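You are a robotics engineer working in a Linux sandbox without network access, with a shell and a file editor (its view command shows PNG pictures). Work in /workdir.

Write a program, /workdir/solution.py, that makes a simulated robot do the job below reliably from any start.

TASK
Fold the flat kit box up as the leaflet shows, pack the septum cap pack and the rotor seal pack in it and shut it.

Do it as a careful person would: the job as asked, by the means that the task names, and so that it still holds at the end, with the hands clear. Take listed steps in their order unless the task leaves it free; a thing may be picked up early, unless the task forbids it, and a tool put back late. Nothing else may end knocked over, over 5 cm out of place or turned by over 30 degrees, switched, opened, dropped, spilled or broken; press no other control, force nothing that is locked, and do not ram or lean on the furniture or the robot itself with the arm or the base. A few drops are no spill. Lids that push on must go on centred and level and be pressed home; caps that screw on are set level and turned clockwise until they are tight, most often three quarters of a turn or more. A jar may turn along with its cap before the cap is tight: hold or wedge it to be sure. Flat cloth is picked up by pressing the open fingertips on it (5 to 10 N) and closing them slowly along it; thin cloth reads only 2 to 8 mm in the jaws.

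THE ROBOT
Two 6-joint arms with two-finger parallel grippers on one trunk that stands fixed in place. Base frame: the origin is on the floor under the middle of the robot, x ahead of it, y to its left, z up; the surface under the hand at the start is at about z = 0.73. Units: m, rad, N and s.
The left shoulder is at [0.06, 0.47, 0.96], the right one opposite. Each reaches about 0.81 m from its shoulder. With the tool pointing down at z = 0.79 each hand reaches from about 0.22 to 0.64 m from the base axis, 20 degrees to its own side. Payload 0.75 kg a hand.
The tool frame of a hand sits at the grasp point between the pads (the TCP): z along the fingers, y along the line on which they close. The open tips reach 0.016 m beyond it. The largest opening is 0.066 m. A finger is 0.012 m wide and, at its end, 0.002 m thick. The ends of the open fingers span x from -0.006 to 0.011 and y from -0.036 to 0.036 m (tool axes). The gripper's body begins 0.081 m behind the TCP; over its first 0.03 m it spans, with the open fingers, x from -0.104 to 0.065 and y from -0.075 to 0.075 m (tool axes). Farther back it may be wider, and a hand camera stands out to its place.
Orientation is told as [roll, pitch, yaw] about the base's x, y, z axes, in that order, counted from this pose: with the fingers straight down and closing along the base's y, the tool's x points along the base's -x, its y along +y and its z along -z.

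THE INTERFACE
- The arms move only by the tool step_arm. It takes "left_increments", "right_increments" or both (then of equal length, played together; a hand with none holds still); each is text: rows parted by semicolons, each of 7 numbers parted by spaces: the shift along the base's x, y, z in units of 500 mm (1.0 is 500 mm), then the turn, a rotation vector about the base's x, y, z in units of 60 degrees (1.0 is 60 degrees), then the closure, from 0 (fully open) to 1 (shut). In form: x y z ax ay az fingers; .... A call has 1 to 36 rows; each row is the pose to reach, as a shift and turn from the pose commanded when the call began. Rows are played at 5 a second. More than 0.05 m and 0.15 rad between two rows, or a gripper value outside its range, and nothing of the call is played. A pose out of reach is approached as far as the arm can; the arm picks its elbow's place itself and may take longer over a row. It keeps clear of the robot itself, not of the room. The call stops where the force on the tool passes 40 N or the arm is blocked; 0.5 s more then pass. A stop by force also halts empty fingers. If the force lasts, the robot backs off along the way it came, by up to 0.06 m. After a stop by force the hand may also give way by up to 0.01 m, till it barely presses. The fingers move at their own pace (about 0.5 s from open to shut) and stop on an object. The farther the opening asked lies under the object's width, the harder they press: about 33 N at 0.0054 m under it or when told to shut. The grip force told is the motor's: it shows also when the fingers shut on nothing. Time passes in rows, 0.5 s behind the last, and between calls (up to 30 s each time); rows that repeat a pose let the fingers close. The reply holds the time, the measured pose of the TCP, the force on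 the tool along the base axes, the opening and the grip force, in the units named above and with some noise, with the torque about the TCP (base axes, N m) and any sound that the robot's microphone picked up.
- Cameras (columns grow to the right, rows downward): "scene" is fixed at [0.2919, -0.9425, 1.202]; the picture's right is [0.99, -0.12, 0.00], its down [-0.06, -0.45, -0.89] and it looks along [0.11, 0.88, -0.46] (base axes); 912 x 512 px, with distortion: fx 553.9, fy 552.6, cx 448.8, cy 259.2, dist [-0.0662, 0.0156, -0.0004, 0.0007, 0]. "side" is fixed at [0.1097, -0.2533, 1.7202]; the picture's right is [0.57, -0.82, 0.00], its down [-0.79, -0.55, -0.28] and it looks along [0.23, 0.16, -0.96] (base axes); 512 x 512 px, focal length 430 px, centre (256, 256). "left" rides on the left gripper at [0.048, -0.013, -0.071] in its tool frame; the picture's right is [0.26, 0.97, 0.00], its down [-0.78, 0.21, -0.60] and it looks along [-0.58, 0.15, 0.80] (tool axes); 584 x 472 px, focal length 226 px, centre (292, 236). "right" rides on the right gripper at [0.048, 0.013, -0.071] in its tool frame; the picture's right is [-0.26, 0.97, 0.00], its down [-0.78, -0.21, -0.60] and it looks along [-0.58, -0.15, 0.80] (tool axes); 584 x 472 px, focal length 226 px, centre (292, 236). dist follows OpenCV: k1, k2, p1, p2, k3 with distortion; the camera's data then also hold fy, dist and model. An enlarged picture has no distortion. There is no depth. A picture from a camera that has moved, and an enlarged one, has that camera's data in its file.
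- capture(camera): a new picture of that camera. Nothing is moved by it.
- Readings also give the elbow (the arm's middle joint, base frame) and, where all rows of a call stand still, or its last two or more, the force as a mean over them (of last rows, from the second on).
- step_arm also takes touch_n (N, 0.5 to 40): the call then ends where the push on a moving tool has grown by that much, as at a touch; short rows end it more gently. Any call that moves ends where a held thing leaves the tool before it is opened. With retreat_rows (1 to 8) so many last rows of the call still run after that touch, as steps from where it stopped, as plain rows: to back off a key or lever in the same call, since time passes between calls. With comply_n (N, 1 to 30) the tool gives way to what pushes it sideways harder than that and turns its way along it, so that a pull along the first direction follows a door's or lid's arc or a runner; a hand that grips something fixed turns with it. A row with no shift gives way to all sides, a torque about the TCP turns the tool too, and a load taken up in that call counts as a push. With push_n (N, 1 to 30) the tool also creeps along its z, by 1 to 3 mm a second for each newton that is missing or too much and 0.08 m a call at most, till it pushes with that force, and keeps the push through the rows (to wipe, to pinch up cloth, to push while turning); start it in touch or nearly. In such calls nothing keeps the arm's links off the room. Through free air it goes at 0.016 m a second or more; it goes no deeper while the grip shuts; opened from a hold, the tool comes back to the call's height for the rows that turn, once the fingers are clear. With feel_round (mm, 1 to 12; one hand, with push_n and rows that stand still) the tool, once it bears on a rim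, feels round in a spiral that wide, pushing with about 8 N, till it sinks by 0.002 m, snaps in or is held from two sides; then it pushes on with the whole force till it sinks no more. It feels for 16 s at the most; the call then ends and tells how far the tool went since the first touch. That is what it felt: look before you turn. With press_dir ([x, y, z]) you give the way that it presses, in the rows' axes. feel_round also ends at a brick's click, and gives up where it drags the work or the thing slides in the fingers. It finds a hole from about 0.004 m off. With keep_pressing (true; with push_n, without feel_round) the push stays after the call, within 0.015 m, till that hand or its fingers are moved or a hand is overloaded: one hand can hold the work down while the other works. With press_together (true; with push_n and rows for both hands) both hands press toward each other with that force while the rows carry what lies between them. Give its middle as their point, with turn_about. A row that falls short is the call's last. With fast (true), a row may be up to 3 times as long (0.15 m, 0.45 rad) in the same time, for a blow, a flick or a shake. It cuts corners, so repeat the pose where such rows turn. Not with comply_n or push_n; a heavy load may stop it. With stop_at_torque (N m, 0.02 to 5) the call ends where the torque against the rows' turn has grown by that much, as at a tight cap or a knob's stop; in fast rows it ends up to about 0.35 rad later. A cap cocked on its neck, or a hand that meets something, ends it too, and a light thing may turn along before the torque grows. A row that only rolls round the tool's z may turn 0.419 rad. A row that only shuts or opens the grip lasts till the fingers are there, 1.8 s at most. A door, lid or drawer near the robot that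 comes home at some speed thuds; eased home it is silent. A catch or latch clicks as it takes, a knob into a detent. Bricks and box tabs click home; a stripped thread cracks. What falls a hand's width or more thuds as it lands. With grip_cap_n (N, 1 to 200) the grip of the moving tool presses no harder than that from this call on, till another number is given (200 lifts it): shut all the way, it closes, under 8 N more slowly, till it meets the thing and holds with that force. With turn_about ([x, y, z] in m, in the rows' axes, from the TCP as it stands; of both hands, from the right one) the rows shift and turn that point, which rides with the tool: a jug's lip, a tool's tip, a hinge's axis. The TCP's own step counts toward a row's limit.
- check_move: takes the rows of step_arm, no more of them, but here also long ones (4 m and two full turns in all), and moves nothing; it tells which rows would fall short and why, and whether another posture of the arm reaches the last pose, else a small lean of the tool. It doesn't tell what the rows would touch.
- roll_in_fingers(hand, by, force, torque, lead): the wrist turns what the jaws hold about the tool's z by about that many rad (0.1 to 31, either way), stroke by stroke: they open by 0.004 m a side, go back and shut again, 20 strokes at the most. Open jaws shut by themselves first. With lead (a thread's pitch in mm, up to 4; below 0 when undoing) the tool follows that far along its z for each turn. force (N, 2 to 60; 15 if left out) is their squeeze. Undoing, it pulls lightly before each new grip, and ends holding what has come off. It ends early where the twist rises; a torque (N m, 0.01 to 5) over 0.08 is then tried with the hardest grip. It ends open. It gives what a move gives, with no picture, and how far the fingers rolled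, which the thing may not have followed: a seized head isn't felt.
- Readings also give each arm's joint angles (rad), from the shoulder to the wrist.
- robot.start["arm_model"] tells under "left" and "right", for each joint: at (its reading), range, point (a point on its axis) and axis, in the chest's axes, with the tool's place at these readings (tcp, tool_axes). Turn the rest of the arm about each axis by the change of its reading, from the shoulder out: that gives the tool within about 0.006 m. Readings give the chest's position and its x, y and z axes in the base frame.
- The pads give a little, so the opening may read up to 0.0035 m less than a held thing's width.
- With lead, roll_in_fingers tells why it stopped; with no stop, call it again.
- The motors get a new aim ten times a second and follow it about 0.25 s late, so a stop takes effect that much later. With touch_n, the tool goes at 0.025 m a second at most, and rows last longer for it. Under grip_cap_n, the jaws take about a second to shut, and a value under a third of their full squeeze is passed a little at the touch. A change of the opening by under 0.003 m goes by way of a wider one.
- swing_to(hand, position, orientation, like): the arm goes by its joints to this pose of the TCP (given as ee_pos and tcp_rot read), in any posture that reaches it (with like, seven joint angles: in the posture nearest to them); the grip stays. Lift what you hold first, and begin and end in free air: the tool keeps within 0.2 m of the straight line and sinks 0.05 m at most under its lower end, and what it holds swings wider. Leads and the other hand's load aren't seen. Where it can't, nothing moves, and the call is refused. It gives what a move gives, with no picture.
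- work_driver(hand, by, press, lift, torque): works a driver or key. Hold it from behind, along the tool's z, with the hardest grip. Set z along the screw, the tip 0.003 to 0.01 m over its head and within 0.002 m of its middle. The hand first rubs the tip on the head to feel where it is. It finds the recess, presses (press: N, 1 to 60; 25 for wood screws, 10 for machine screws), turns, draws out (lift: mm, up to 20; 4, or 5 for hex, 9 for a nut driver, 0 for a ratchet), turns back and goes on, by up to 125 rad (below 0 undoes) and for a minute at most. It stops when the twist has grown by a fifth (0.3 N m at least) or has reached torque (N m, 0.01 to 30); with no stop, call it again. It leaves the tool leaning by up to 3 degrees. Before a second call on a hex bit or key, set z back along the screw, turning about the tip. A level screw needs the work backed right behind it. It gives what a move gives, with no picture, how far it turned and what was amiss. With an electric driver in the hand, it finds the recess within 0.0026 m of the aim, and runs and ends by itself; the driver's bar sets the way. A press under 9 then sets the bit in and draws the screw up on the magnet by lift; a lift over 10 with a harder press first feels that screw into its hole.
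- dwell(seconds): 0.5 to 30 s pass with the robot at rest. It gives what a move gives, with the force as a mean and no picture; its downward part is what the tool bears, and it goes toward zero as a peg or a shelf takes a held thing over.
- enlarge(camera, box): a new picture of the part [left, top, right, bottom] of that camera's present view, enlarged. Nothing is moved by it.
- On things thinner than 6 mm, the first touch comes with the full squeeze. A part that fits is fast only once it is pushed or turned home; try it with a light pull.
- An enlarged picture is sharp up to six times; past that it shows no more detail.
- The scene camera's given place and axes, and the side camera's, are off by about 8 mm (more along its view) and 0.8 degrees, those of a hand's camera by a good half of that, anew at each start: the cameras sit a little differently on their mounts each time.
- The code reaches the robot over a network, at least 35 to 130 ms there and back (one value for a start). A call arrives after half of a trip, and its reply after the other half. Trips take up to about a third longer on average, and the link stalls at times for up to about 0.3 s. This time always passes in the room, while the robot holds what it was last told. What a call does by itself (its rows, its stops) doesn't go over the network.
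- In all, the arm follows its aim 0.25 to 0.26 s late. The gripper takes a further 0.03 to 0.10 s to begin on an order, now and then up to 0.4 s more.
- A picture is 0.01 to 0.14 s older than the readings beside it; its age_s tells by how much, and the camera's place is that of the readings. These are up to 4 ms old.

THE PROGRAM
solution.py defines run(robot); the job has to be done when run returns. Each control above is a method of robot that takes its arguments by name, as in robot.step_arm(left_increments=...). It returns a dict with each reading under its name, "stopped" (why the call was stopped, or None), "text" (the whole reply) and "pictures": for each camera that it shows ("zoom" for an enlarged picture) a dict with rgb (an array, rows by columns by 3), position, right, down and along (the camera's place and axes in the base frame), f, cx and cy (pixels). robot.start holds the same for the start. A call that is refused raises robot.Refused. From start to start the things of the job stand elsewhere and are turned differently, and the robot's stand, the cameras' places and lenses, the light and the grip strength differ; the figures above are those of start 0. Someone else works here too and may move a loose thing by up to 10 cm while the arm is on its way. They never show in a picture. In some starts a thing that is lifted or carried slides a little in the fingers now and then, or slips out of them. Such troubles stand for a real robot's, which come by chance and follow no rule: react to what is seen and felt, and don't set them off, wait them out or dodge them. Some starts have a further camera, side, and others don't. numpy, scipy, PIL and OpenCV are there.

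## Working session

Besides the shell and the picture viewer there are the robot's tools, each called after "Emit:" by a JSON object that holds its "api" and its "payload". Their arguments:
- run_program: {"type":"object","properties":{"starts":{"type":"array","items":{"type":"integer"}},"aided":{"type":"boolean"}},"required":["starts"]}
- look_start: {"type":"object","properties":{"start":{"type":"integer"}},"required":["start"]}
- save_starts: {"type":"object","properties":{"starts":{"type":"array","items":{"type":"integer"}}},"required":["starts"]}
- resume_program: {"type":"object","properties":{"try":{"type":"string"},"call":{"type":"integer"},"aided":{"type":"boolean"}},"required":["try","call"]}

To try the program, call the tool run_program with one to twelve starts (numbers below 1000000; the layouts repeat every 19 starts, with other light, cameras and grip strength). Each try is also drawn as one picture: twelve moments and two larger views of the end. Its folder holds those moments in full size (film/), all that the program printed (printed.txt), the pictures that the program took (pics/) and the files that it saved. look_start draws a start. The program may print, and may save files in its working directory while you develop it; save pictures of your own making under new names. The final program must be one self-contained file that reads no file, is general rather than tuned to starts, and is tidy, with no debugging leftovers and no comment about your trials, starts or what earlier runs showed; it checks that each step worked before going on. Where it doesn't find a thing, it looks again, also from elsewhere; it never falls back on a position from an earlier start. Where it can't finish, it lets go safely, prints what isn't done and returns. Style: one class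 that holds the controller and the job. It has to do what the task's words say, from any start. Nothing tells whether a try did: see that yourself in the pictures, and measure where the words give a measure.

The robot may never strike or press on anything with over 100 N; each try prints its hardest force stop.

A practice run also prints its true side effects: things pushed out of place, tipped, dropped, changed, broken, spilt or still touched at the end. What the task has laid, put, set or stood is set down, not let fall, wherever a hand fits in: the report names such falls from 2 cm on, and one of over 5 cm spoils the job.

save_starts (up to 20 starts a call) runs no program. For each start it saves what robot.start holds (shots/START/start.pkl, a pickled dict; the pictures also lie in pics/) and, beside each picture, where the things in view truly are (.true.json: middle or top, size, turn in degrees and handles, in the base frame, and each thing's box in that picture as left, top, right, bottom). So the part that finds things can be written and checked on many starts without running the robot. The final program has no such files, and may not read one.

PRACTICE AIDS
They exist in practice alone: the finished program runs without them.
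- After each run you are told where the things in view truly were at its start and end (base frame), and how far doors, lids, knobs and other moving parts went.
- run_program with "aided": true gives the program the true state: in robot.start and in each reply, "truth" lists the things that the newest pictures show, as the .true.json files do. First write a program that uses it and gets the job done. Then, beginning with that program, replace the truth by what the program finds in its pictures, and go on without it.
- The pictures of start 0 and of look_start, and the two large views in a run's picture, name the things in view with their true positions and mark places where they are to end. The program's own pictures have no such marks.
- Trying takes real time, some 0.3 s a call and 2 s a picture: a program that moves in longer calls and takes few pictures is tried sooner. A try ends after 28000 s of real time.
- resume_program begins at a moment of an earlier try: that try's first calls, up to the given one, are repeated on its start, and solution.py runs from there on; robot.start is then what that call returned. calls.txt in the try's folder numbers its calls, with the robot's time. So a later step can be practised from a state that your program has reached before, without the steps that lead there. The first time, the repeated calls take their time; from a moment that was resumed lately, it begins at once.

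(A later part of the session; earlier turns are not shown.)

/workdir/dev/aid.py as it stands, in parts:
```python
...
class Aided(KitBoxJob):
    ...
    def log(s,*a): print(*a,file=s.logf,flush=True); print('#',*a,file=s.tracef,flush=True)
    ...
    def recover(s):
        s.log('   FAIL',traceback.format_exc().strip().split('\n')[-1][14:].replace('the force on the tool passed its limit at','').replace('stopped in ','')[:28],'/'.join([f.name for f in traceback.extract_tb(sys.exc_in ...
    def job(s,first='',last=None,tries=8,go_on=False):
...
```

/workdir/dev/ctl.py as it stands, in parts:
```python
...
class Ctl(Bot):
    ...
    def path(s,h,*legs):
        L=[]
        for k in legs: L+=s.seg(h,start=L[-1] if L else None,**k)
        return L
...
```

```bash
cd /workdir; cat > solution.py <<'E'
import sys,os
sys.path.insert(0,'/workdir/dev')
from aid import *
def run(robot):
    s=Aided(robot); st=int(os.getcwd().split('start')[-1]); s.variant=dict(side={13:157,14:168}.get(st,163))
    s.job(tries=6,go_on=False); s.recover()
E
sed -i 's/s.log(.   FAIL.,traceback/sys.exc_info()[0] and s.log("   FAIL",traceback/' dev/aid.py
cat > dev/logs.py <<'E'
# compact view of a run's logs: one line a step
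import sys,glob,re
for d in sorted(glob.glob(f'/workdir/runs/{sys.argv[1]}_start*')):
    out=[]; tag=None
    for l in open(d+'/log.txt'):
        l=l.strip(); m=re.match(r'(\d+) t=(\d+) (.*?): (.*?) ?\[(.*)\]',l)
        if m:
            if m[3]!=tag: tag=m[3]; out.append(f'\n {m[1]}/{m[2]}s {tag[:16]}:')
            out.append(' '+(m[4] or '.')+(' |' if m[4] else ''))
        elif not l.startswith(('right 8','left 8')): out.append(' <'+re.sub(r'\s+',' ',l)[:70]+'>')
    print('==',d.split('/')[-1],''.join(out))
E
```

```text
(no output)
```

Emit:
{"api": "run_program", "payload": {"starts": [1,8,11,13,14,15], "aided": true}}

```text
start 1: the program ran to its end; ended at 214 s after 136 calls; force stops 0; side effects: none; picture: runs/052_start1/film.png
truly, at the start (base frame, m): flat kit box middle [0.268, -0.072, 0.731], turned -156.0 degrees; septum cap pack middle [0.282, 0.207, 0.742], turned -74.0 degrees; flat kit box inside top [0.269, -0.073, 0.733], turned -156.0 degrees; rotor seal pack middle [0.413, 0.157, 0.741], turned -144.0 degrees; flat kit box left side middle [0.365, -0.03, 0.731], turned to -0.0 degrees (shut 90.0, open 0.0); flat kit box left back ear middle [0.403, -0.117, 0.731], turned to 0.0 degrees (shut 90.0, open 0.0); flat kit box back wall middle [0.307, -0.16, 0.731], turned to -0.0 degrees (shut 90.0, open 0.0); flat kit box left front ear middle [0.326, 0.06, 0.731], turned to -0.0 degrees (shut 90.0, open 0.0); flat kit box front wall middle [0.23, 0.016, 0.731], turned to -0.0 degrees (shut 90.0, open 0.0); flat kit box left lid wing middle [0.431, -0.207, 0.731], turned to 0.0 degrees (shut 90.0, open 0.0); flat kit box wall top middle [0.219, 0.041, 0.731], turned to -0.0 degrees (shut 90.0, open 0.0);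 flat kit box lid middle [0.343, -0.243, 0.731], turned to 0.0 degrees (shut 90.0, open 0.0); flat kit box right side middle [0.172, -0.114, 0.731], turned to 0.0 degrees (shut 90.0, open 0.0); flat kit box right back ear middle [0.21, -0.201, 0.731], turned to 0.0 degrees (shut 90.0, open 0.0); flat kit box inner wall middle [0.208, 0.066, 0.731], turned to 0.0 degrees (shut 90.0, open 0.0); flat kit box right front ear middle [0.133, -0.025, 0.731], turned to -0.0 degrees (shut 90.0, open 0.0)
truly, at the end (base frame, m): flat kit box middle [0.268, -0.072, 0.731], turned -156.0 degrees; septum cap pack middle [0.521, 0.178, 0.742], turned 0.0 degrees; flat kit box inside top [0.269, -0.073, 0.733], turned -156.0 degrees; rotor seal pack middle [0.339, 0.193, 0.741], turned -159.0 degrees; flat kit box lid flap middle [0.377, -0.321, 0.731], turned to 0.0 degrees (shut 90.0, open 0.0); flat kit box lid middle [0.343, -0.243, 0.731], turned to 0.0 degrees (shut 90.0, open 0.0); flat kit box right lid wing middle [0.257, -0.283, 0.731], turned to 0.0 degrees (shut 90.0, open 0.0); flat kit box left lid wing middle [0.431, -0.207, 0.731], turned to 0.0 degrees (shut 90.0, open 0.0); flat kit box back wall middle [0.307, -0.16, 0.731], turned to -0.0 degrees (shut 90.0, open 0.0); flat kit box right back ear middle [0.21, -0.201, 0.731], turned to 0.0 degrees (shut 90.0, open 0.0); flat kit box left back ear middle [0.403, -0.117, 0.731], turned to 0.0 degrees (shut 90.0, open 0.0); leaflet middle [0.61, -0.239, 0.863], turned -103.0 degrees; flat kit box left front ear middle [0.326, 0.06, 0.731], turned to -0.0 degrees (shut 90.0, open 0.0); flat kit box right side middle [0.172, -0.114, 0.731], turned to 0.0 degrees (shut 90.0, open 0.0); flat kit box inner wall middle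 [0.208, 0.066, 0.731], turned to 0.0 degrees (shut 90.0, open 0.0); flat kit box left side middle [0.365, -0.03, 0.731], turned to -0.0 degrees (shut 90.0, open 0.0)
truly, parts that move: flat kit box left side turns from 90 (shut) to 0 (open) degrees: -0 at the start, -0 to -0 on the way, -0 at the end; flat kit box left back ear turns from 90 (shut) to 0 (open) degrees: 0 at the start, 0 to 0 on the way, 0 at the end; flat kit box back wall turns from 90 (shut) to 0 (open) degrees: -0 at the start, -0 to -0 on the way, -0 at the end; flat kit box left front ear turns from 90 (shut) to 0 (open) degrees: -0 at the start, -0 to -0 on the way, -0 at the end; flat kit box front wall turns from 90 (shut) to 0 (open) degrees: -0 at the start, -0 to -0 on the way, -0 at the end; flat kit box left lid wing turns from 90 (shut) to 0 (open) degrees: 0 at the start, 0 to 0 on the way, 0 at the end; flat kit box wall top turns from 90 (shut) to 0 (open) degrees: -0 at the start, -0 to -0 on the way, -0 at the end; flat kit box lid turns from 90 (shut) to 0 (open) degrees: 0 at the start, 0 to 0 on the way, 0 at the end

start 8: the program ran to its end; ended at 559 s after 337 calls; force stops 0; side effects: none; picture: runs/052_start8/film.png
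truly, at the start (base frame, m): flat kit box middle [0.406, -0.063, 0.731], turned 140.0 degrees; septum cap pack middle [0.445, 0.341, 0.742], turned 94.0 degrees; flat kit box inside top [0.405, -0.064, 0.733], turned 140.0 degrees; rotor seal pack middle [0.517, 0.163, 0.741], turned 29.0 degrees; flat kit box right back ear middle [0.264, -0.068, 0.731], turned to 0.0 degrees (shut 90.0, open 0.0); flat kit box right side middle [0.325, 0.005, 0.731], turned to 0.0 degrees (shut 90.0, open 0.0); flat kit box back wall middle [0.345, -0.136, 0.731], turned to -0.0 degrees (shut 90.0, open 0.0); flat kit box right front ear middle [0.388, 0.079, 0.731], turned to -0.0 degrees (shut 90.0, open 0.0); flat kit box right lid wing middle [0.212, -0.147, 0.731], turned to 0.0 degrees (shut 90.0, open 0.0); flat kit box lid middle [0.286, -0.206, 0.731], turned to -0.0 degrees (shut 90.0, open 0.0); flat kit box front wall middle [0.468, 0.01, 0.731], turned to -0.0 degrees (shut 90.0, open 0.0); flat kit box inner wall middle [0.503, 0.052, 0.731], turned to 0.0 degrees (shut 90.0, open 0.0); flat kit box wall top middle [0.485, 0.031, 0.731], turned to -0.0 degrees (shut 90.0, open 0.0); flat kit box left back ear middle [0.426, -0.204, 0.731], turned to 0.0 degrees (shut 90.0, open 0.0); flat kit box left side middle [0.487, -0.131, 0.731], turned to -0.0 degrees (shut 90.0, open 0.0); flat kit box lid flap middle [0.231, -0.271, 0.731], turned to 0.0 degrees (shut 90.0, open 0.0)
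truly, at the end (base frame, m): flat kit box middle [0.336, -0.022, 0.732], turned -179.0 degrees; septum cap pack middle [0.445, 0.341, 0.742], turned 94.0 degrees; flat kit box inside top [0.336, -0.024, 0.733], turned -179.0 degrees; rotor seal pack middle [0.47, 0.181, 0.741], turned -35.0 degrees; flat kit box lid flap middle [0.339, -0.294, 0.732], turned to 0.2 degrees (shut 90.0, open 0.0); flat kit box lid middle [0.338, -0.209, 0.731], turned to 0.0 degrees (shut 90.0, open 0.0); flat kit box right lid wing middle [0.243, -0.213, 0.732], turned to 0.2 degrees (shut 90.0, open 0.0); flat kit box left lid wing middle [0.433, -0.21, 0.732], turned to 0.2 degrees (shut 90.0, open 0.0); flat kit box inner wall middle [0.334, 0.128, 0.732], turned to 0.2 degrees (shut 90.0, open 0.0); flat kit box back wall middle [0.337, -0.118, 0.732], turned to -0.0 degrees (shut 90.0, open 0.0); flat kit box left back ear middle [0.393, -0.095, 0.757], turned to 78.0 degrees (shut 90.0, open 0.0); flat kit box right back ear middle [0.237, -0.114, 0.753], turned to -34.6 degrees (shut 90.0, open 0.0); flat kit box wall top middle [0.334, 0.101, 0.732], turned to 1.2 degrees (shut 90.0, open 0.0); flat kit box front wall middle [0.334, 0.073, 0.731], turned to -0.0 degrees (shut 90.0, open 0.0); flat kit box left front ear middle [0.433, 0.072, 0.754], turned to -31.4 degrees (shut 90.0, open 0.0); flat kit box right front ear middle [0.234, 0.069, 0.753], turned to -32.6 degrees (shut 90.0, open 0.0)
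truly, parts that move: flat kit box right back ear turns from 90 (shut) to 0 (open) degrees: 0 at the start, -74.1 to 0.2 on the way, -34.6 at the end; flat kit box right side turns from 90 (shut) to 0 (open) degrees: 0 at the start, 0 to 160 on the way, 81.3 at the end; flat kit box back wall turns from 90 (shut) to 0 (open) degrees: -0 at the start, -0.7 to 0.2 on the way, -0 at the end; flat kit box right front ear turns from 90 (shut) to 0 (open) degrees: -0 at the start, -74.2 to 0.5 on the way, -32.6 at the end; flat kit box right lid wing turns from 90 (shut) to 0 (open) degrees: 0 at the start, 0 to 0.3 on the way, 0.2 at the end; flat kit box lid turns from 90 (shut) to 0 (open) degrees: -0 at the start, -0.1 to 0.1 on the way, 0 at the end; flat kit box front wall turns from 90 (shut) to 0 (open) degrees: -0 at the start, -0.2 to 0.7 on the way, -0 at the end; flat kit box inner wall turns from 90 (shut) to 0 (open) degrees: 0 at the start, 0 to 0.3 on the way, 0.2 at the end

start 11: the program ran to its end; ended at 487 s after 293 calls; force stops 0; side effects: none; picture: runs/052_start11/film.png
truly, at the start (base frame, m): flat kit box middle [0.357, 0.07, 0.731], turned 164.0 degrees; septum cap pack middle [0.233, 0.299, 0.742], turned -103.0 degrees; flat kit box inside top [0.356, 0.068, 0.733], turned 164.0 degrees; rotor seal pack middle [0.373, 0.338, 0.741], turned 168.0 degrees; flat kit box back wall middle [0.33, -0.022, 0.731], turned to -0.0 degrees (shut 90.0, open 0.0); flat kit box right back ear middle [0.229, 0.007, 0.731], turned to 0.0 degrees (shut 90.0, open 0.0); flat kit box right side middle [0.255, 0.099, 0.731], turned to -0.0 degrees (shut 90.0, open 0.0); flat kit box lid middle [0.305, -0.109, 0.731], turned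 to -0.0 degrees (shut 90.0, open 0.0); flat kit box right lid wing middle [0.213, -0.086, 0.731], turned to 0.0 degrees (shut 90.0, open 0.0); flat kit box left back ear middle [0.432, -0.051, 0.731], turned to 0.0 degrees (shut 90.0, open 0.0); flat kit box left side middle [0.458, 0.041, 0.731], turned to -0.0 degrees (shut 90.0, open 0.0); flat kit box left lid wing middle [0.396, -0.138, 0.731], turned to 0.0 degrees (shut 90.0, open 0.0); flat kit box front wall middle [0.383, 0.162, 0.731], turned to -0.0 degrees (shut 90.0, open 0.0); flat kit box right front ear middle [0.282, 0.193, 0.731], turned to -0.0 degrees (shut 90.0, open 0.0); flat kit box inner wall middle [0.398, 0.214, 0.731], turned to 0.0 degrees (shut 90.0, open 0.0); flat kit box lid flap middle [0.282, -0.192, 0.731], turned to 0.0 degrees (shut 90.0, open 0.0)
truly, at the end (base frame, m): flat kit box middle [0.334, -0.014, 0.732], turned -178.0 degrees; septum cap pack middle [0.233, 0.299, 0.742], turned -103.0 degrees; flat kit box inside top [0.334, -0.016, 0.733], turned -178.0 degrees; rotor seal pack middle [0.373, 0.338, 0.741], turned 168.0 degrees; flat kit box lid flap middle [0.343, -0.286, 0.732], turned to 0.2 degrees (shut 90.0, open 0.0); flat kit box lid middle [0.34, -0.2, 0.731], turned to 0.0 degrees (shut 90.0, open 0.0); flat kit box right lid wing middle [0.245, -0.206, 0.732], turned to 0.3 degrees (shut 90.0, open 0.0); flat kit box left lid wing middle [0.435, -0.2, 0.732], turned to 0.3 degrees (shut 90.0, open 0.0); flat kit box inner wall middle [0.329, 0.136, 0.732], turned to 0.4 degrees (shut 90.0, open 0.0); flat kit box back wall middle [0.337, -0.11, 0.732], turned to -0.0 degrees (shut 90.0, open 0.0); flat kit box wall top middle [0.33, 0.109, 0.732],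 turned to 1.1 degrees (shut 90.0, open 0.0); flat kit box right back ear middle [0.236, -0.107, 0.753], turned to -36.6 degrees (shut 90.0, open 0.0); flat kit box left back ear middle [0.393, -0.085, 0.757], turned to 79.0 degrees (shut 90.0, open 0.0); flat kit box left front ear middle [0.428, 0.083, 0.754], turned to -28.2 degrees (shut 90.0, open 0.0); flat kit box front wall middle [0.331, 0.082, 0.731], turned to -0.0 degrees (shut 90.0, open 0.0); flat kit box right front ear middle [0.229, 0.074, 0.753], turned to -36.5 degrees (shut 90.0, open 0.0)
truly, parts that move: flat kit box back wall turns from 90 (shut) to 0 (open) degrees: -0 at the start, -0.7 to 0.4 on the way, -0 at the end; flat kit box right back ear turns from 90 (shut) to 0 (open) degrees: 0 at the start, -77.7 to 0.3 on the way, -36.6 at the end; flat kit box right side turns from 90 (shut) to 0 (open) degrees: -0 at the start, -0 to 161 on the way, 82.4 at the end; flat kit box lid turns from 90 (shut) to 0 (open) degrees: -0 at the start, -0.1 to 0.1 on the way, 0 at the end; flat kit box right lid wing turns from 90 (shut) to 0 (open) degrees: 0 at the start, 0 to 0.4 on the way, 0.3 at the end; flat kit box left back ear turns from 90 (shut) to 0 (open) degrees: 0 at the start, -43.8 to 151 on the way, 79 at the end; flat kit box left side turns from 90 (shut) to 0 (open) degrees: -0 at the start, -0 to 151.6 on the way, 85.8 at the end; flat kit box left lid wing turns from 90 (shut) to 0 (open) degrees: 0 at the start, 0 to 0.4 on the way, 0.3 at the end

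start 13: the program ran to its end; ended at 544 s after 343 calls; force stops 0; side effects: none; picture: runs/052_start13/film.png
truly, at the start (base frame, m): flat kit box middle [0.404, -0.046, 0.731], turned 150.0 degrees; septum cap pack middle [0.307, 0.26, 0.742], turned 5.0 degrees; flat kit box inside top [0.403, -0.047, 0.733], turned 150.0 degrees; rotor seal pack middle [0.509, 0.184, 0.741], turned 24.0 degrees; flat kit box back wall middle [0.356, -0.129, 0.731], turned to -0.0 degrees (shut 90.0, open 0.0); flat kit box right back ear middle [0.265, -0.076, 0.731], turned to 0.0 degrees (shut 90.0, open 0.0); flat kit box right side middle [0.312, 0.007, 0.731], turned to -0.0 degrees (shut 90.0, open 0.0); flat kit box lid middle [0.311, -0.207, 0.731], turned to -0.0 degrees (shut 90.0, open 0.0); flat kit box right lid wing middle [0.227, -0.162, 0.731], turned to 0.0 degrees (shut 90.0, open 0.0); flat kit box left back ear middle [0.448, -0.181, 0.731], turned to 0.0 degrees (shut 90.0, open 0.0); flat kit box left side middle [0.495, -0.098, 0.731], turned to -0.0 degrees (shut 90.0, open 0.0); flat kit box front wall middle [0.451, 0.037, 0.731], turned to -0.0 degrees (shut 90.0, open 0.0); flat kit box right front ear middle [0.361, 0.091, 0.731], turned to -0.0 degrees (shut 90.0, open 0.0); flat kit box left lid wing middle [0.392, -0.257, 0.731], turned to 0.0 degrees (shut 90.0, open 0.0); flat kit box wall top middle [0.465, 0.061, 0.731], turned to -0.0 degrees (shut 90.0, open 0.0); flat kit box left front ear middle [0.544, -0.014, 0.731], turned to -0.0 degrees (shut 90.0, open 0.0)
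truly, at the end (base frame, m): flat kit box middle [0.337, -0.024, 0.732], turned -179.0 degrees; septum cap pack middle [0.307, 0.26, 0.742], turned 5.0 degrees; flat kit box inside top [0.337, -0.025, 0.733], turned -179.0 degrees; rotor seal pack middle [0.509, 0.184, 0.741], turned 24.0 degrees; flat kit box lid flap middle [0.344, -0.296, 0.732], turned to 0.3 degrees (shut 90.0, open 0.0); flat kit box lid middle [0.342, -0.21, 0.731], turned to -0.0 degrees (shut 90.0, open 0.0); flat kit box right lid wing middle [0.247, -0.215, 0.732], turned to 0.3 degrees (shut 90.0, open 0.0); flat kit box left lid wing middle [0.437, -0.211, 0.732], turned to 0.2 degrees (shut 90.0, open 0.0); flat kit box inner wall middle [0.334, 0.126, 0.732], turned to 0.1 degrees (shut 90.0, open 0.0); flat kit box back wall middle [0.339, -0.119, 0.731], turned to 0.0 degrees (shut 90.0, open 0.0); flat kit box right back ear middle [0.242, -0.117, 0.755], turned to -33.5 degrees (shut 90.0, open 0.0); flat kit box left back ear middle [0.397, -0.096, 0.758], turned to 78.1 degrees (shut 90.0, open 0.0); flat kit box wall top middle [0.334, 0.099, 0.732], turned to 1.2 degrees (shut 90.0, open 0.0); flat kit box left front ear middle [0.426, 0.075, 0.755], turned to -13.7 degrees (shut 90.0, open 0.0); flat kit box front wall middle [0.335, 0.072, 0.732], turned to -0.0 degrees (shut 90.0, open 0.0); flat kit box right front ear middle [0.236, 0.067, 0.755], turned to -33.3 degrees (shut 90.0, open 0.0)
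truly, parts that move: flat kit box back wall turns from 90 (shut) to 0 (open) degrees: -0 at the start, -0.8 to 0.3 on the way, 0 at the end; flat kit box right back ear turns from 90 (shut) to 0 (open) degrees: 0 at the start, -71.4 to 0.1 on the way, -33.5 at the end; flat kit box right side turns from 90 (shut) to 0 (open) degrees: -0 at the start, -0 to 159 on the way, 86.6 at the end; flat kit box lid turns from 90 (shut) to 0 (open) degrees: -0 at the start, -0.1 to -0 on the way, -0 at the end; flat kit box right lid wing turns from 90 (shut) to 0 (open) degrees: 0 at the start, 0 to 0.3 on the way, 0.3 at the end; flat kit box left back ear turns from 90 (shut) to 0 (open) degrees: 0 at the start, -31.2 to 148.4 on the way, 78.1 at the end; flat kit box left side turns from 90 (shut) to 0 (open) degrees: -0 at the start, -0 to 148.1 on the way, 83.5 at the end; flat kit box front wall turns from 90 (shut) to 0 (open) degrees: -0 at the start, -0.1 to 1.1 on the way, -0 at the end

start 14: the program ran to its end; ended at 598 s after 328 calls; force stops 0; side effects: none; picture: runs/052_start14/film.png
truly, at the start (base frame, m): flat kit box middle [0.41, -0.068, 0.731], turned -149.0 degrees; septum cap pack middle [0.336, 0.181, 0.742], turned -97.0 degrees; flat kit box inside top [0.411, -0.069, 0.733], turned -149.0 degrees; rotor seal pack middle [0.566, 0.088, 0.741], turned 160.0 degrees; flat kit box inner wall middle [0.333, 0.061, 0.731], turned to 0.0 degrees (shut 90.0, open 0.0); flat kit box right side middle [0.32, -0.122, 0.731], turned to -0.0 degrees (shut 90.0, open 0.0); flat kit box left front ear middle [0.45, 0.07, 0.731], turned to -0.0 degrees (shut 90.0, open 0.0); flat kit box wall top middle [0.347, 0.038,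 0.731], turned to -0.0 degrees (shut 90.0, open 0.0); flat kit box right back ear middle [0.37, -0.204, 0.731], turned to 0.0 degrees (shut 90.0, open 0.0); flat kit box front wall middle [0.361, 0.014, 0.731], turned to -0.0 degrees (shut 90.0, open 0.0); flat kit box right front ear middle [0.27, -0.039, 0.731], turned to -0.0 degrees (shut 90.0, open 0.0); flat kit box back wall middle [0.46, -0.149, 0.731], turned to -0.0 degrees (shut 90.0, open 0.0); flat kit box right lid wing middle [0.427, -0.279, 0.731], turned to 0.0 degrees (shut 90.0, open 0.0); flat kit box left side middle [0.501, -0.013, 0.731], turned to -0.0 degrees (shut 90.0, open 0.0); flat kit box lid middle [0.507, -0.227, 0.731], turned to -0.0 degrees (shut 90.0, open 0.0); flat kit box left back ear middle [0.55, -0.094, 0.731], turned to 0.0 degrees (shut 90.0, open 0.0)
truly, at the end (base frame, m): flat kit box middle [0.337, -0.03, 0.732], turned 180.0 degrees; septum cap pack middle [0.473, 0.176, 0.742], turned 90.0 degrees; flat kit box inside top [0.337, -0.032, 0.733], turned 180.0 degrees; rotor seal pack middle [0.586, 0.181, 0.741], turned 90.0 degrees; flat kit box lid flap middle [0.335, -0.302, 0.732], turned to 0.4 degrees (shut 90.0, open 0.0); flat kit box lid middle [0.336, -0.216, 0.732], turned to 0.0 degrees (shut 90.0, open 0.0); flat kit box right lid wing middle [0.24, -0.219, 0.732], turned to 0.4 degrees (shut 90.0, open 0.0); flat kit box left lid wing middle [0.431, -0.22, 0.732], turned to 0.3 degrees (shut 90.0, open 0.0); flat kit box back wall middle [0.336, -0.126, 0.732], turned to -0.1 degrees (shut 90.0, open 0.0); flat kit box inner wall middle [0.338, 0.12, 0.732], turned to 0.1 degrees (shut 90.0, open 0.0); flat kit box right back ear middle [0.28,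 -0.103, 0.757], turned to 78.4 degrees (shut 90.0, open 0.0); flat kit box left back ear middle [0.396, -0.104, 0.759], turned to 78.2 degrees (shut 90.0, open 0.0); flat kit box wall top middle [0.337, 0.093, 0.732], turned to 1.0 degrees (shut 90.0, open 0.0); flat kit box front wall middle [0.337, 0.066, 0.732], turned to 0.1 degrees (shut 90.0, open 0.0); flat kit box right front ear middle [0.236, 0.062, 0.754], turned to -38.9 degrees (shut 90.0, open 0.0); flat kit box left front ear middle [0.394, 0.044, 0.76], turned to 78.7 degrees (shut 90.0, open 0.0)
truly, parts that move: flat kit box inner wall turns from 90 (shut) to 0 (open) degrees: 0 at the start, 0 to 0.4 on the way, 0.1 at the end; flat kit box right side turns from 90 (shut) to 0 (open) degrees: -0 at the start, -0 to 161.9 on the way, 86.4 at the end; flat kit box left front ear turns from 90 (shut) to 0 (open) degrees: -0 at the start, -32.8 to 150.5 on the way, 78.7 at the end; flat kit box wall top turns from 90 (shut) to 0 (open) degrees: -0 at the start, -0.4 to 1.3 on the way, 1 at the end; flat kit box right back ear turns from 90 (shut) to 0 (open) degrees: 0 at the start, -78.8 to 148.9 on the way, 78.4 at the end; flat kit box front wall turns from 90 (shut) to 0 (open) degrees: -0 at the start, -0.2 to 0.4 on the way, 0.1 at the end; flat kit box right front ear turns from 90 (shut) to 0 (open) degrees: -0 at the start, -78.9 to 0.4 on the way, -38.9 at the end; flat kit box back wall turns from 90 (shut) to 0 (open) degrees: -0 at the start, -0.8 to 0.9 on the way, -0.1 at the end

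start 15: the program ran to its end; ended at 528 s after 315 calls; force stops 0; side effects: none; picture: runs/052_start15/film.png
truly, at the start (base frame, m): flat kit box middle [0.457, -0.07, 0.731], turned -169.0 degrees; septum cap pack middle [0.431, 0.152, 0.742], turned 116.0 degrees; flat kit box inside top [0.457, -0.072, 0.733], turned -169.0 degrees; rotor seal pack middle [0.559, 0.223, 0.741], turned -54.0 degrees; flat kit box right side middle [0.353, -0.09, 0.731], turned to -0.0 degrees (shut 90.0, open 0.0); flat kit box right front ear middle [0.334, 0.006, 0.731], turned to -0.0 degrees (shut 90.0, open 0.0); flat kit box right back ear middle [0.371, -0.183, 0.731], turned to 0.0 degrees (shut 90.0, open 0.0); flat kit box front wall middle [0.438, 0.024, 0.731], turned to -0.0 degrees (shut 90.0, open 0.0); flat kit box back wall middle [0.475, -0.164, 0.731], turned to 0.0 degrees (shut 90.0, open 0.0); flat kit box wall top middle [0.433, 0.051, 0.731], turned to -0.0 degrees (shut 90.0, open 0.0); flat kit box inner wall middle [0.428, 0.078, 0.731], turned to -0.0 degrees (shut 90.0, open 0.0); flat kit box right lid wing middle [0.399, -0.274, 0.731], turned to 0.0 degrees (shut 90.0, open 0.0); flat kit box left side middle [0.56, -0.05, 0.731], turned to -0.0 degrees (shut 90.0, open 0.0); flat kit box lid middle [0.492, -0.253, 0.731], turned to 0.0 degrees (shut 90.0, open 0.0); flat kit box left front ear middle [0.542, 0.046, 0.732], turned to -0.0 degrees (shut 90.0, open 0.0); flat kit box left back ear middle [0.578, -0.143, 0.731], turned to 0.0 degrees (shut 90.0, open 0.0)
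truly, at the end (base frame, m): flat kit box middle [0.338, -0.015, 0.732], turned -179.0 degrees; septum cap pack middle [0.521, 0.131, 0.742], turned -36.0 degrees; flat kit box inside top [0.338, -0.017, 0.733], turned -179.0 degrees; rotor seal pack middle [0.559, 0.223, 0.741], turned -54.0 degrees; flat kit box lid flap middle [0.343, -0.287, 0.732], turned to 0.1 degrees (shut 90.0, open 0.0); flat kit box lid middle [0.341, -0.201, 0.732], turned to -0.0 degrees (shut 90.0, open 0.0); flat kit box right lid wing middle [0.246, -0.206, 0.732], turned to 0.3 degrees (shut 90.0, open 0.0); flat kit box left lid wing middle [0.436, -0.203, 0.732], turned to 0.2 degrees (shut 90.0, open 0.0); flat kit box inner wall middle [0.335, 0.135, 0.732], turned to 0.1 degrees (shut 90.0, open 0.0); flat kit box back wall middle [0.339, -0.111, 0.732], turned to -0.0 degrees (shut 90.0, open 0.0); flat kit box wall top middle [0.335, 0.108, 0.732], turned to 1.3 degrees (shut 90.0, open 0.0); flat kit box right back ear middle [0.239, -0.107, 0.753], turned to -36.5 degrees (shut 90.0, open 0.0); flat kit box left back ear middle [0.397, -0.088, 0.758], turned to 78.5 degrees (shut 90.0, open 0.0); flat kit box left front ear middle [0.427, 0.083, 0.755], turned to -15.4 degrees (shut 90.0, open 0.0); flat kit box front wall middle [0.336, 0.081, 0.732], turned to 0.0 degrees (shut 90.0, open 0.0); flat kit box right front ear middle [0.234, 0.075, 0.753], turned to -36.4 degrees (shut 90.0, open 0.0)
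truly, parts that move: flat kit box right side turns from 90 (shut) to 0 (open) degrees: -0 at the start, -0 to 160.8 on the way, 82.4 at the end; flat kit box right front ear turns from 90 (shut) to 0 (open) degrees: -0 at the start, -77.5 to 0.3 on the way, -36.4 at the end; flat kit box right back ear turns from 90 (shut) to 0 (open) degrees: 0 at the start, -77.4 to 0.1 on the way, -36.5 at the end; flat kit box front wall turns from 90 (shut) to 0 (open) degrees: -0 at the start, -0.2 to 0.3 on the way, 0 at the end; flat kit box back wall turns from 90 (shut) to 0 (open) degrees: 0 at the start, -0.6 to 0.4 on the way, -0 at the end; flat kit box wall top turns from 90 (shut) to 0 (open) degrees: -0 at the start, -0.2 to 1.4 on the way, 1.3 at the end; flat kit box inner wall turns from 90 (shut) to 0 (open) degrees: -0 at the start, -0 to 0.2 on the way, 0.1 at the end; flat kit box right lid wing turns from 90 (shut) to 0 (open) degrees: 0 at the start, 0 to 0.4 on the way, 0.3 at the end
```

```bash
cd /workdir; python dev/logs.py 052
```

```text
== 052_start1  <TEXT 22 left hand out of reach, approached as far as the arm can: row > <FAIL out of reach> <TEXT 35 left hand out of reach, approached as far as the arm can: row > <FAIL out of reach> <TEXT 46 left hand out of reach, approached as far as the arm can: row > <FAIL out of reach> <left 5 [ 13 1 0 -49 21 8 4 -2 -11 -2 -4 0 2 -3 3 3 0]>
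 62/112s survey: .
 74/145s move the septum : .
 83/155s move the rotor s: . . . . . . <NOT DONE move the rotor seal pack out of the way>
== 052_start11 
 41/80s survey: .
 55/99s far side up: . fs=8 | fs=78 ffe=-9 fbe=-9 | . fs=86 ffe=-28 fbe=-28 |
 113/185s near side up: . ns=18 | ns=84 nfe=-37 nbe=-37 |
 149/237s far back ear in: . fbe=80 | <TEXT 164 right hand out of reach, approached as far as the arm can: ro> <FAIL out of reach fold_ear/travel>
 177/292s near back ear in: . <TEXT 181 right hand out of reach, approached as far as the arm can: ro> <FAIL out of reach fold_ear/travel> . . <TEXT 210 right hand out of reach, approached as far as the arm can: ro> <FAIL out of reach fold_ear/travel> . <TEXT 227 right hand out of reach, approached as far as the arm can: ro> <FAIL out of reach fold_ear/travel> . . <TEXT 255 right hand out of reach, approached as far as the arm can: ro> <FAIL out of reach fold_ear/travel> . <TEXT 272 right hand out of reach, approached as far as the arm can: ro> <FAIL out of reach fold_ear/travel> . <NOT DONE fold the near back ear in>
== 052_start13 
 41/77s survey: .
 53/95s far side up: . . . fs=8 | fs=77 ffe=-7 fbe=-7 | fs=83 ffe=-14 fbe=-14 |
 124/195s near side up: . . ns=17 | ns=79 nfe=-12 nbe=-12 | ns=88 nfe=-34 nbe=-34 |
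 181/274s far back ear in: . fbe=78 | <TEXT 196 right hand out of reach, approached as far as the arm can: ro> <FAIL out of reach fold_ear/travel> <TEXT 203 right hand out of reach, approached as far as the arm can: ro>
 209/330s near back ear in: . . <TEXT 226 right hand out of reach, approached as far as the arm can: ro> <FAIL out of reach fold_ear/travel> . <TEXT 244 right hand out of reach, approached as far as the arm can: ro> <FAIL out of reach fold_ear> . . <TEXT 274 right hand out of reach, approached as far as the arm can: ro> <FAIL out of reach fold_ear/travel> . <TEXT 291 right hand out of reach, approached as far as the arm can: ro> <FAIL out of reach fold_ear/travel> . . <TEXT 322 right hand out of reach, approached as far as the arm can: ro> <FAIL out of reach fold_ear> . <NOT DONE fold the near back ear in>
== 052_start14 
 41/79s survey: .
 52/106s move the septum : .
 62/125s move the rotor s: .
 79/150s far side up: . fs=10 | . fs=80 ffe=-18 fbe=-18 |
 128/229s near side up: . ns=18 | ns=87 nfe=-39 nbe=-40 |
 164/284s far back ear in: . fbe=79 |
 189/348s near back ear in: nbe=79 |
 202/381s far front ear in: ffe=79 | <TEXT 203 left hand out of reach, approached as far as the arm can: row> <FAIL out of reach fold_ear/travel>
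 216/406s near front ear i: . <TEXT 219 left hand out of reach, approached as far as the arm can: row> <FAIL out of reach fold_ear/travel> . . <TEXT 246 left hand out of reach, approached as far as the arm can: row> <FAIL out of reach fold_ear/travel> . <TEXT 262 left hand out of reach, approached as far as the arm can: row> <FAIL out of reach fold_ear/travel> . <TEXT 278 left hand out of reach, approached as far as the arm can: row> <FAIL out of reach fold_ear/travel> . . <TEXT 307 left hand out of reach, approached as far as the arm can: row> <FAIL out of reach fold_ear/travel> . <NOT DONE fold the near front ear in>
== 052_start15 
 41/75s survey: .
 52/100s move the septum : .
 64/117s far side up: . . . fs=9 | fs=78 ffe=-7 fbe=-7 | fs=84 ffe=-16 fbe=-16 |
 134/220s near side up: . ns=18 | ns=83 nfe=-37 nbe=-37 |
 168/272s far back ear in: . fbe=79 | <TEXT 184 right hand out of reach, approached as far as the arm can: ro> <FAIL out of reach fold_ear>
 197/330s near back ear in: . <TEXT 202 right hand out of reach, approached as far as the arm can: ro> <FAIL out of reach fold_ear> . . <TEXT 230 right hand out of reach, approached as far as the arm can: ro> <FAIL out of reach fold_ear/travel> . <TEXT 248 right hand out of reach, approached as far as the arm can: ro> <FAIL out of reach fold_ear> . . <TEXT 277 right hand out of reach, approached as far as the arm can: ro> <FAIL out of reach fold_ear/travel> . <TEXT 294 right hand out of reach, approached as far as the arm can: ro> <FAIL out of reach fold_ear/travel> . <NOT DONE fold the near back ear in>
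== 052_start8 
 41/80s survey: .
 49/98s move the rotor s: . .
 71/138s far side up: . fs=14 | . fs=79 ffe=-11 fbe=-11 | . fs=86 ffe=-32 fbe=-32 |
 146/244s near side up: . . ns=19 | ns=82 nfe=-35 nbe=-35 |
 191/309s far back ear in: nfe=-33 | fbe=78 | <TEXT 206 right hand out of reach, approached as far as the arm can: ro> <FAIL out of reach fold_ear/travel>
 219/365s near back ear in: . <TEXT 223 right hand out of reach, approached as far as the arm can: ro> <FAIL out of reach fold_ear/travel> . <TEXT 240 right hand out of reach, approached as far as the arm can: ro> <FAIL out of reach fold_ear/travel> . . <TEXT 270 right hand out of reach, approached as far as the arm can: ro> <FAIL out of reach fold_ear/travel> . <TEXT 287 right hand out of reach, approached as far as the arm can: ro> <FAIL out of reach fold_ear/travel> . . <TEXT 316 right hand out of reach, approached as far as the arm can: ro> <FAIL out of reach fold_ear/travel> . <NOT DONE fold the near back ear in>
```

```bash
cd /workdir; grep -h "out of reach" runs/052_*/calls.txt | head -3 | cut -c1-400; grep -h TEXT runs/052_*/log.txt | cut -c60-150 | sed -E 's/row [0-9]+//g' | sort | uniq -c; f(){ sed -E 's/w[0-9.]+\/[0-9.]+ g[0-9-]+ //g; s/ +/ /g; s/fold_side\///' | cut -c1-140; }; grep -h -E "turn_over" runs/052_start{13,15}/trace.txt | grep -v travel | f | head -44; grep -h -E "lead_box" runs/052_start15/trace.txt | f | head -14;  grep -h -A1 "TEXT" runs/052_start{1,15}/trace.txt | grep -v -E "TEXT|--" | f | head -7
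```

```text
      1  arm can:  (: the arm would meet the robot's body; short by 0.004 m an
      1  arm can:  (: the arm would meet the robot's body; short by 0.006 m an
      1  arm can:  (: the arm would meet the robot's body; short by 0.008 m and 
      6 e arm can:  (: joint 6 at its end (1 is at the shoulder); short by 0.00
      3 he arm can:  (: joint 6 at its end (1 is at the shoulder); short by 0.003
      5 he arm can:  (: joint 6 at its end (1 is at the shoulder); short by 0.004
      4 he arm can:  (: joint 6 at its end (1 is at the shoulder); short by 0.006
      3 he arm can:  (: joint 6 at its end (1 is at the shoulder); short by 0.01 
      8 he arm can:  (: joint 6 at its end (1 is at the shoulder); short by 0.012
      2 he arm can:  (: joint 6 at its end (1 is at the shoulder); short by 0.013
92 turn_over r at[101 -32 4] e[-1 0 -1] dR[0.2 0.3 -0.3] F10 box[0 0 -1] 
93 turn_over r at[35 -32 19] e[4 2 5] dR[0.6 -0.4 -0.1] F15 box[-2 -2 -1] fs=140 ffe=-9 fbe=-9
94 turn_over/insist r at[35 -32 19] e[2 2 4] dR[0.6 -0.5 0.1] F18 box[-2 -2 -1] fs=143 ffe=-16 fbe=-16
95 turn_over/insist r at[35 -32 19] e[2 2 3] dR[0.5 -0.4 0. ] F19 box[-2 -2 -1] fs=145 ffe=-22 fbe=-22
96 turn_over r at[71 -32 74] e[1 1 -1] dR[0. 0.1 0.1] F8 box[-2 -2 -1] fs=77 ffe=-7 fbe=-7
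103 turn_over r at[35 -32 19] e[0 2 6] dR[0.5 -0. 0.4] F14 box[0 0 -1] fs=144 ffe=-20 fbe=-20
104 turn_over/insist r at[35 -32 19] e[1 2 5] dR[0.4 -0.5 -0.2] F19 box[0 0 -1] fs=146 ffe=-25 fbe=-25
105 turn_over/insist r at[35 -32 19] e[1 2 2] dR[0.3 -0.3 -0.2] F23 box[0 0 -1] fs=148 ffe=-31 fbe=-31
106 turn_over r at[71 -32 74] e[2 -1 1] dR[-0. 0. 0.1] F8 box[0 -1 -1] fs=83 ffe=-14 fbe=-14
150 turn_over r at[-35 -32 19] e[4 3 6] dR[0.9 -0.5 -0.3] F25 box[2 0 -1] ns=144 nfe=-18 nbe=-18
151 turn_over/insist r at[-35 -32 19] e[4 4 5] dR[0.9 -0.4 -0.5] F20 box[2 0 -1] ns=147 nfe=-27 nbe=-27
152 turn_over/insist r at[-35 -32 19] e[5 3 4] dR[0.9 -0.6 -0.4] F18 box[2 0 -1] nfe=-32 nbe=-32
153 turn_over r at[-71 -32 74] e[2 1 1] dR[0.4 -0.4 -0.3] F8 box[2 0 -1] ns=79 nfe=-12 nbe=-12
160 turn_over r at[-35 -32 19] e[6 -2 7] dR[0.5 -0.5 -0.5] F22 box[0 0 -1] ns=148 nfe=-31 nbe=-31
161 turn_over/insist r at[-35 -32 19] e[8 -1 5] dR[0.7 -0.7 -0.8] F19 box[0 0 -1] ns=152 nfe=-46 nbe=-46
162 turn_over/insist r at[-35 -32 19] e[9 -2 0] dR[0.4 -0.5 -1. ] F16 box[0 0 -1] ns=159 nfe=-71 nbe=-71
163 turn_over r at[-71 -32 74] e[0 0 1] dR[-0.4 -0. 0.1] F7 box[0 0 -1] ns=88 nfe=-34 nbe=-34
102 turn_over r at[101 -32 4] e[0 0 0] dR[-0.1 0.4 -0.1] F11 box[1 -1 -1] 
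103 turn_over r at[34 -32 16] e[8 1 7] dR[0.8 -1.1 -0.1] F16 box[-1 -3 -1] fs=139 ffe=-8 fbe=-8
104 turn_over/insist r at[34 -32 16] e[7 0 5] dR[0.8 -1.1 -0.5] F18 box[-1 -3 -1] fs=142 ffe=-13 fbe=-13
105 turn_over/insist r at[34 -32 16] e[6 1 5] dR[0.6 -0.9 -0.1] F18 box[-1 -3 -1] fs=144 ffe=-20 fbe=-20
106 turn_over r at[71 -32 74] e[3 0 1] dR[0. -0.4 -0. ] F7 box[-2 -3 -1] fs=78 ffe=-7 fbe=-7
113 turn_over r at[34 -32 16] e[6 3 8] dR[0.8 -0.8 -0.1] F17 box[0 0 -1] fs=144 ffe=-19 fbe=-19
114 turn_over/insist r at[34 -32 16] e[5 2 7] dR[0.8 -0.9 -0.1] F21 box[0 0 -1] fs=146 ffe=-25 fbe=-25
115 turn_over/insist r at[34 -32 16] e[5 2 6] dR[0.7 -0.8 -0.1] F23 box[0 0 -1] fs=148 ffe=-32 fbe=-32
116 turn_over r at[71 -32 74] e[5 -1 2] dR[-0.2 -0.2 -0.3] F7 box[0 -1 -1] fs=84 ffe=-16 fbe=-16
149 turn_over r at[-34 -32 16] e[2 2 9] dR[0.2 -0.5 -0.3] F33 box[2 -1 -1] ns=147 nfe=-27 nbe=-27
150 turn_over/insist r at[-34 -32 16] e[4 1 4] dR[0.5 -0.4 -0.1] F28 box[2 -1 -1] ns=155 nfe=-55 nbe=-55
151 turn_over/insist r at[-34 -32 16] e[5 1 1] dR[0.6 -0.5 -0.4] F25 box[2 -1 -1] ns=161 nfe=-78 nbe=-77
152 turn_over r at[-71 -32 74] e[1 -1 -1] dR[-0.4 -0. -0.4] F7 box[2 -1 -1] ns=83 nfe=-37 nbe=-37
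122 lead_box/stand_aside l at[ 4 225 116] e[0 4 -2] dR[0.7 0.1 0.5] F13 box[0 0 0] 
123 lead_box/travel r at[86 -15 34] e[1 0 1] dR[-0. -0. -0.1] F4 box[0 0 0] 
124 bring_box/lead_box r at[82 -15 28] e[3 -1 2] dR[0.2 -0.3 -0.3] F17 box[2 1 -1] fs=90
125 bring_box/lead_box r at[124 -27 31] e[1 -1 1] dR[0. 0.1 0.2] F16 box[46 -3 1] 
126 lead_box/insist r at[124 -27 31] e[3 0 1] dR[-0. -0.5 -0.1] F5 box[48 -2 1] 
127 lead_box/insist r at[124 -27 31] e[1 -1 0] dR[-0.2 -0.1 -0.2] F4 box[46 -2 0] 
128 bring_box/lead_box r at[124 -27 28] e[2 0 2] dR[0.2 -0.4 -0.2] F7 box[47 -1 -1] 
129 bring_box/lead_box r at[124 -27 88] e[-1 -1 -1] dR[-0.2 0.2 -0.5] F6 box[47 -1 0] fs=84
158 lead_box/stand_aside l at[-9 225 116] e[-2 0 -3] dR[0.1 0.7 0.1] F17 box[0 0 0] 
159 lead_box/travel r at[86 -15 34] e[1 -2 -1] dR[-0.5 -0.1 -0.6] F5 box[0 0 0] 
160 bring_box/lead_box r at[82 -15 28] e[4 -1 2] dR[0.4 -0.4 -0.4] F19 box[3 1 0] fs=90
161 bring_box/lead_box r at[5 25 31] e[1 -1 -1] dR[0.1 0.1 -0.5] F17 box[-76 33 0] 
162 bring_box/lead_box r at[5 25 28] e[1 -1 2] dR[0.2 -0. -0.8] F13 box[-76 33 -1] 
163 bring_box/lead_box r at[5 25 88] e[2 -1 1] dR[-0.1 -0.2 -0.2] F7 box[-76 33 -1] fs=84
22 l at[-24 110 116] e[0 0 0] dR[0. 0. 0.] F11 box[0 0 -1] 
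35 l at[-23 129 69] e[0 0 0] dR[0. 0. 0.] F7 box[0 0 -1] 
46 l at[-12 117 63] e[0 0 0] dR[0. 0. 0.] F10 box[0 0 -1] 
184 fold_ear r at[-97 -96 35] e[0 0 0] dR[0. 0. 0.] F4 box[0 0 0] 
202 fold_ear r at[-99 -98 34] e[0 0 0] dR[0. 0. 0.] F4 box[1 0 0] 
230 fold_ear/travel r at[-96 -94 83] e[0 0 0] dR[0. 0. 0.] F4 box[2 -1 0] 
248 fold_ear r at[-99 -98 34] e[0 0 0] dR[0. 0. 0.] F4 box[2 -2 0] 
```

```bash
cd /workdir; ls; wc -l src/*.py dev/*.py; cat solution.py; ls runs | tail -20; df -h /workdir | tail -1
```

```text
dev
pics
runs
shots
solution.py
src
start0
tmp
   219 src/arms.py
   179 src/head.py
   428 src/steps.py
   122 dev/aid.py
    84 dev/box.py
    21 dev/cal1.py
    33 dev/cal2.py
    99 dev/ctl.py
    34 dev/dry.py
    13 dev/exp.py
     5 dev/id1.py
    26 dev/id2.py
    15 dev/id3.py
   176 dev/job.py
   138 dev/lib.py
     9 dev/loc.py
    11 dev/logs.py
    12 dev/mont.py
     7 dev/qe.py
   141 dev/sim.py
     4 dev/t1.py
     5 dev/t2.py
    10 dev/t3.py
    14 dev/t4.py
     6 dev/t5.py
    16 dev/topv.py
    12 dev/topv2.py
  1839 total
import sys,os
sys.path.insert(0,'/workdir/dev')
from aid import *
def run(robot):
    s=Aided(robot); st=int(os.getcwd().split('start')[-1]); s.variant=dict(side={13:157,14:168}.get(st,163))
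    s.job(tries=6,go_on=False); s.recover()
048_start16
048_start4
048_start7
048_start9
049_start4
050_start16
050_start4
050_start7
051_start1
051_start10
051_start2
051_start3
051_start6
051_start8
052_start1
052_start11
052_start13
052_start14
052_start15
052_start8
/dev/vda        252G  2.1G   80G   3% /
```

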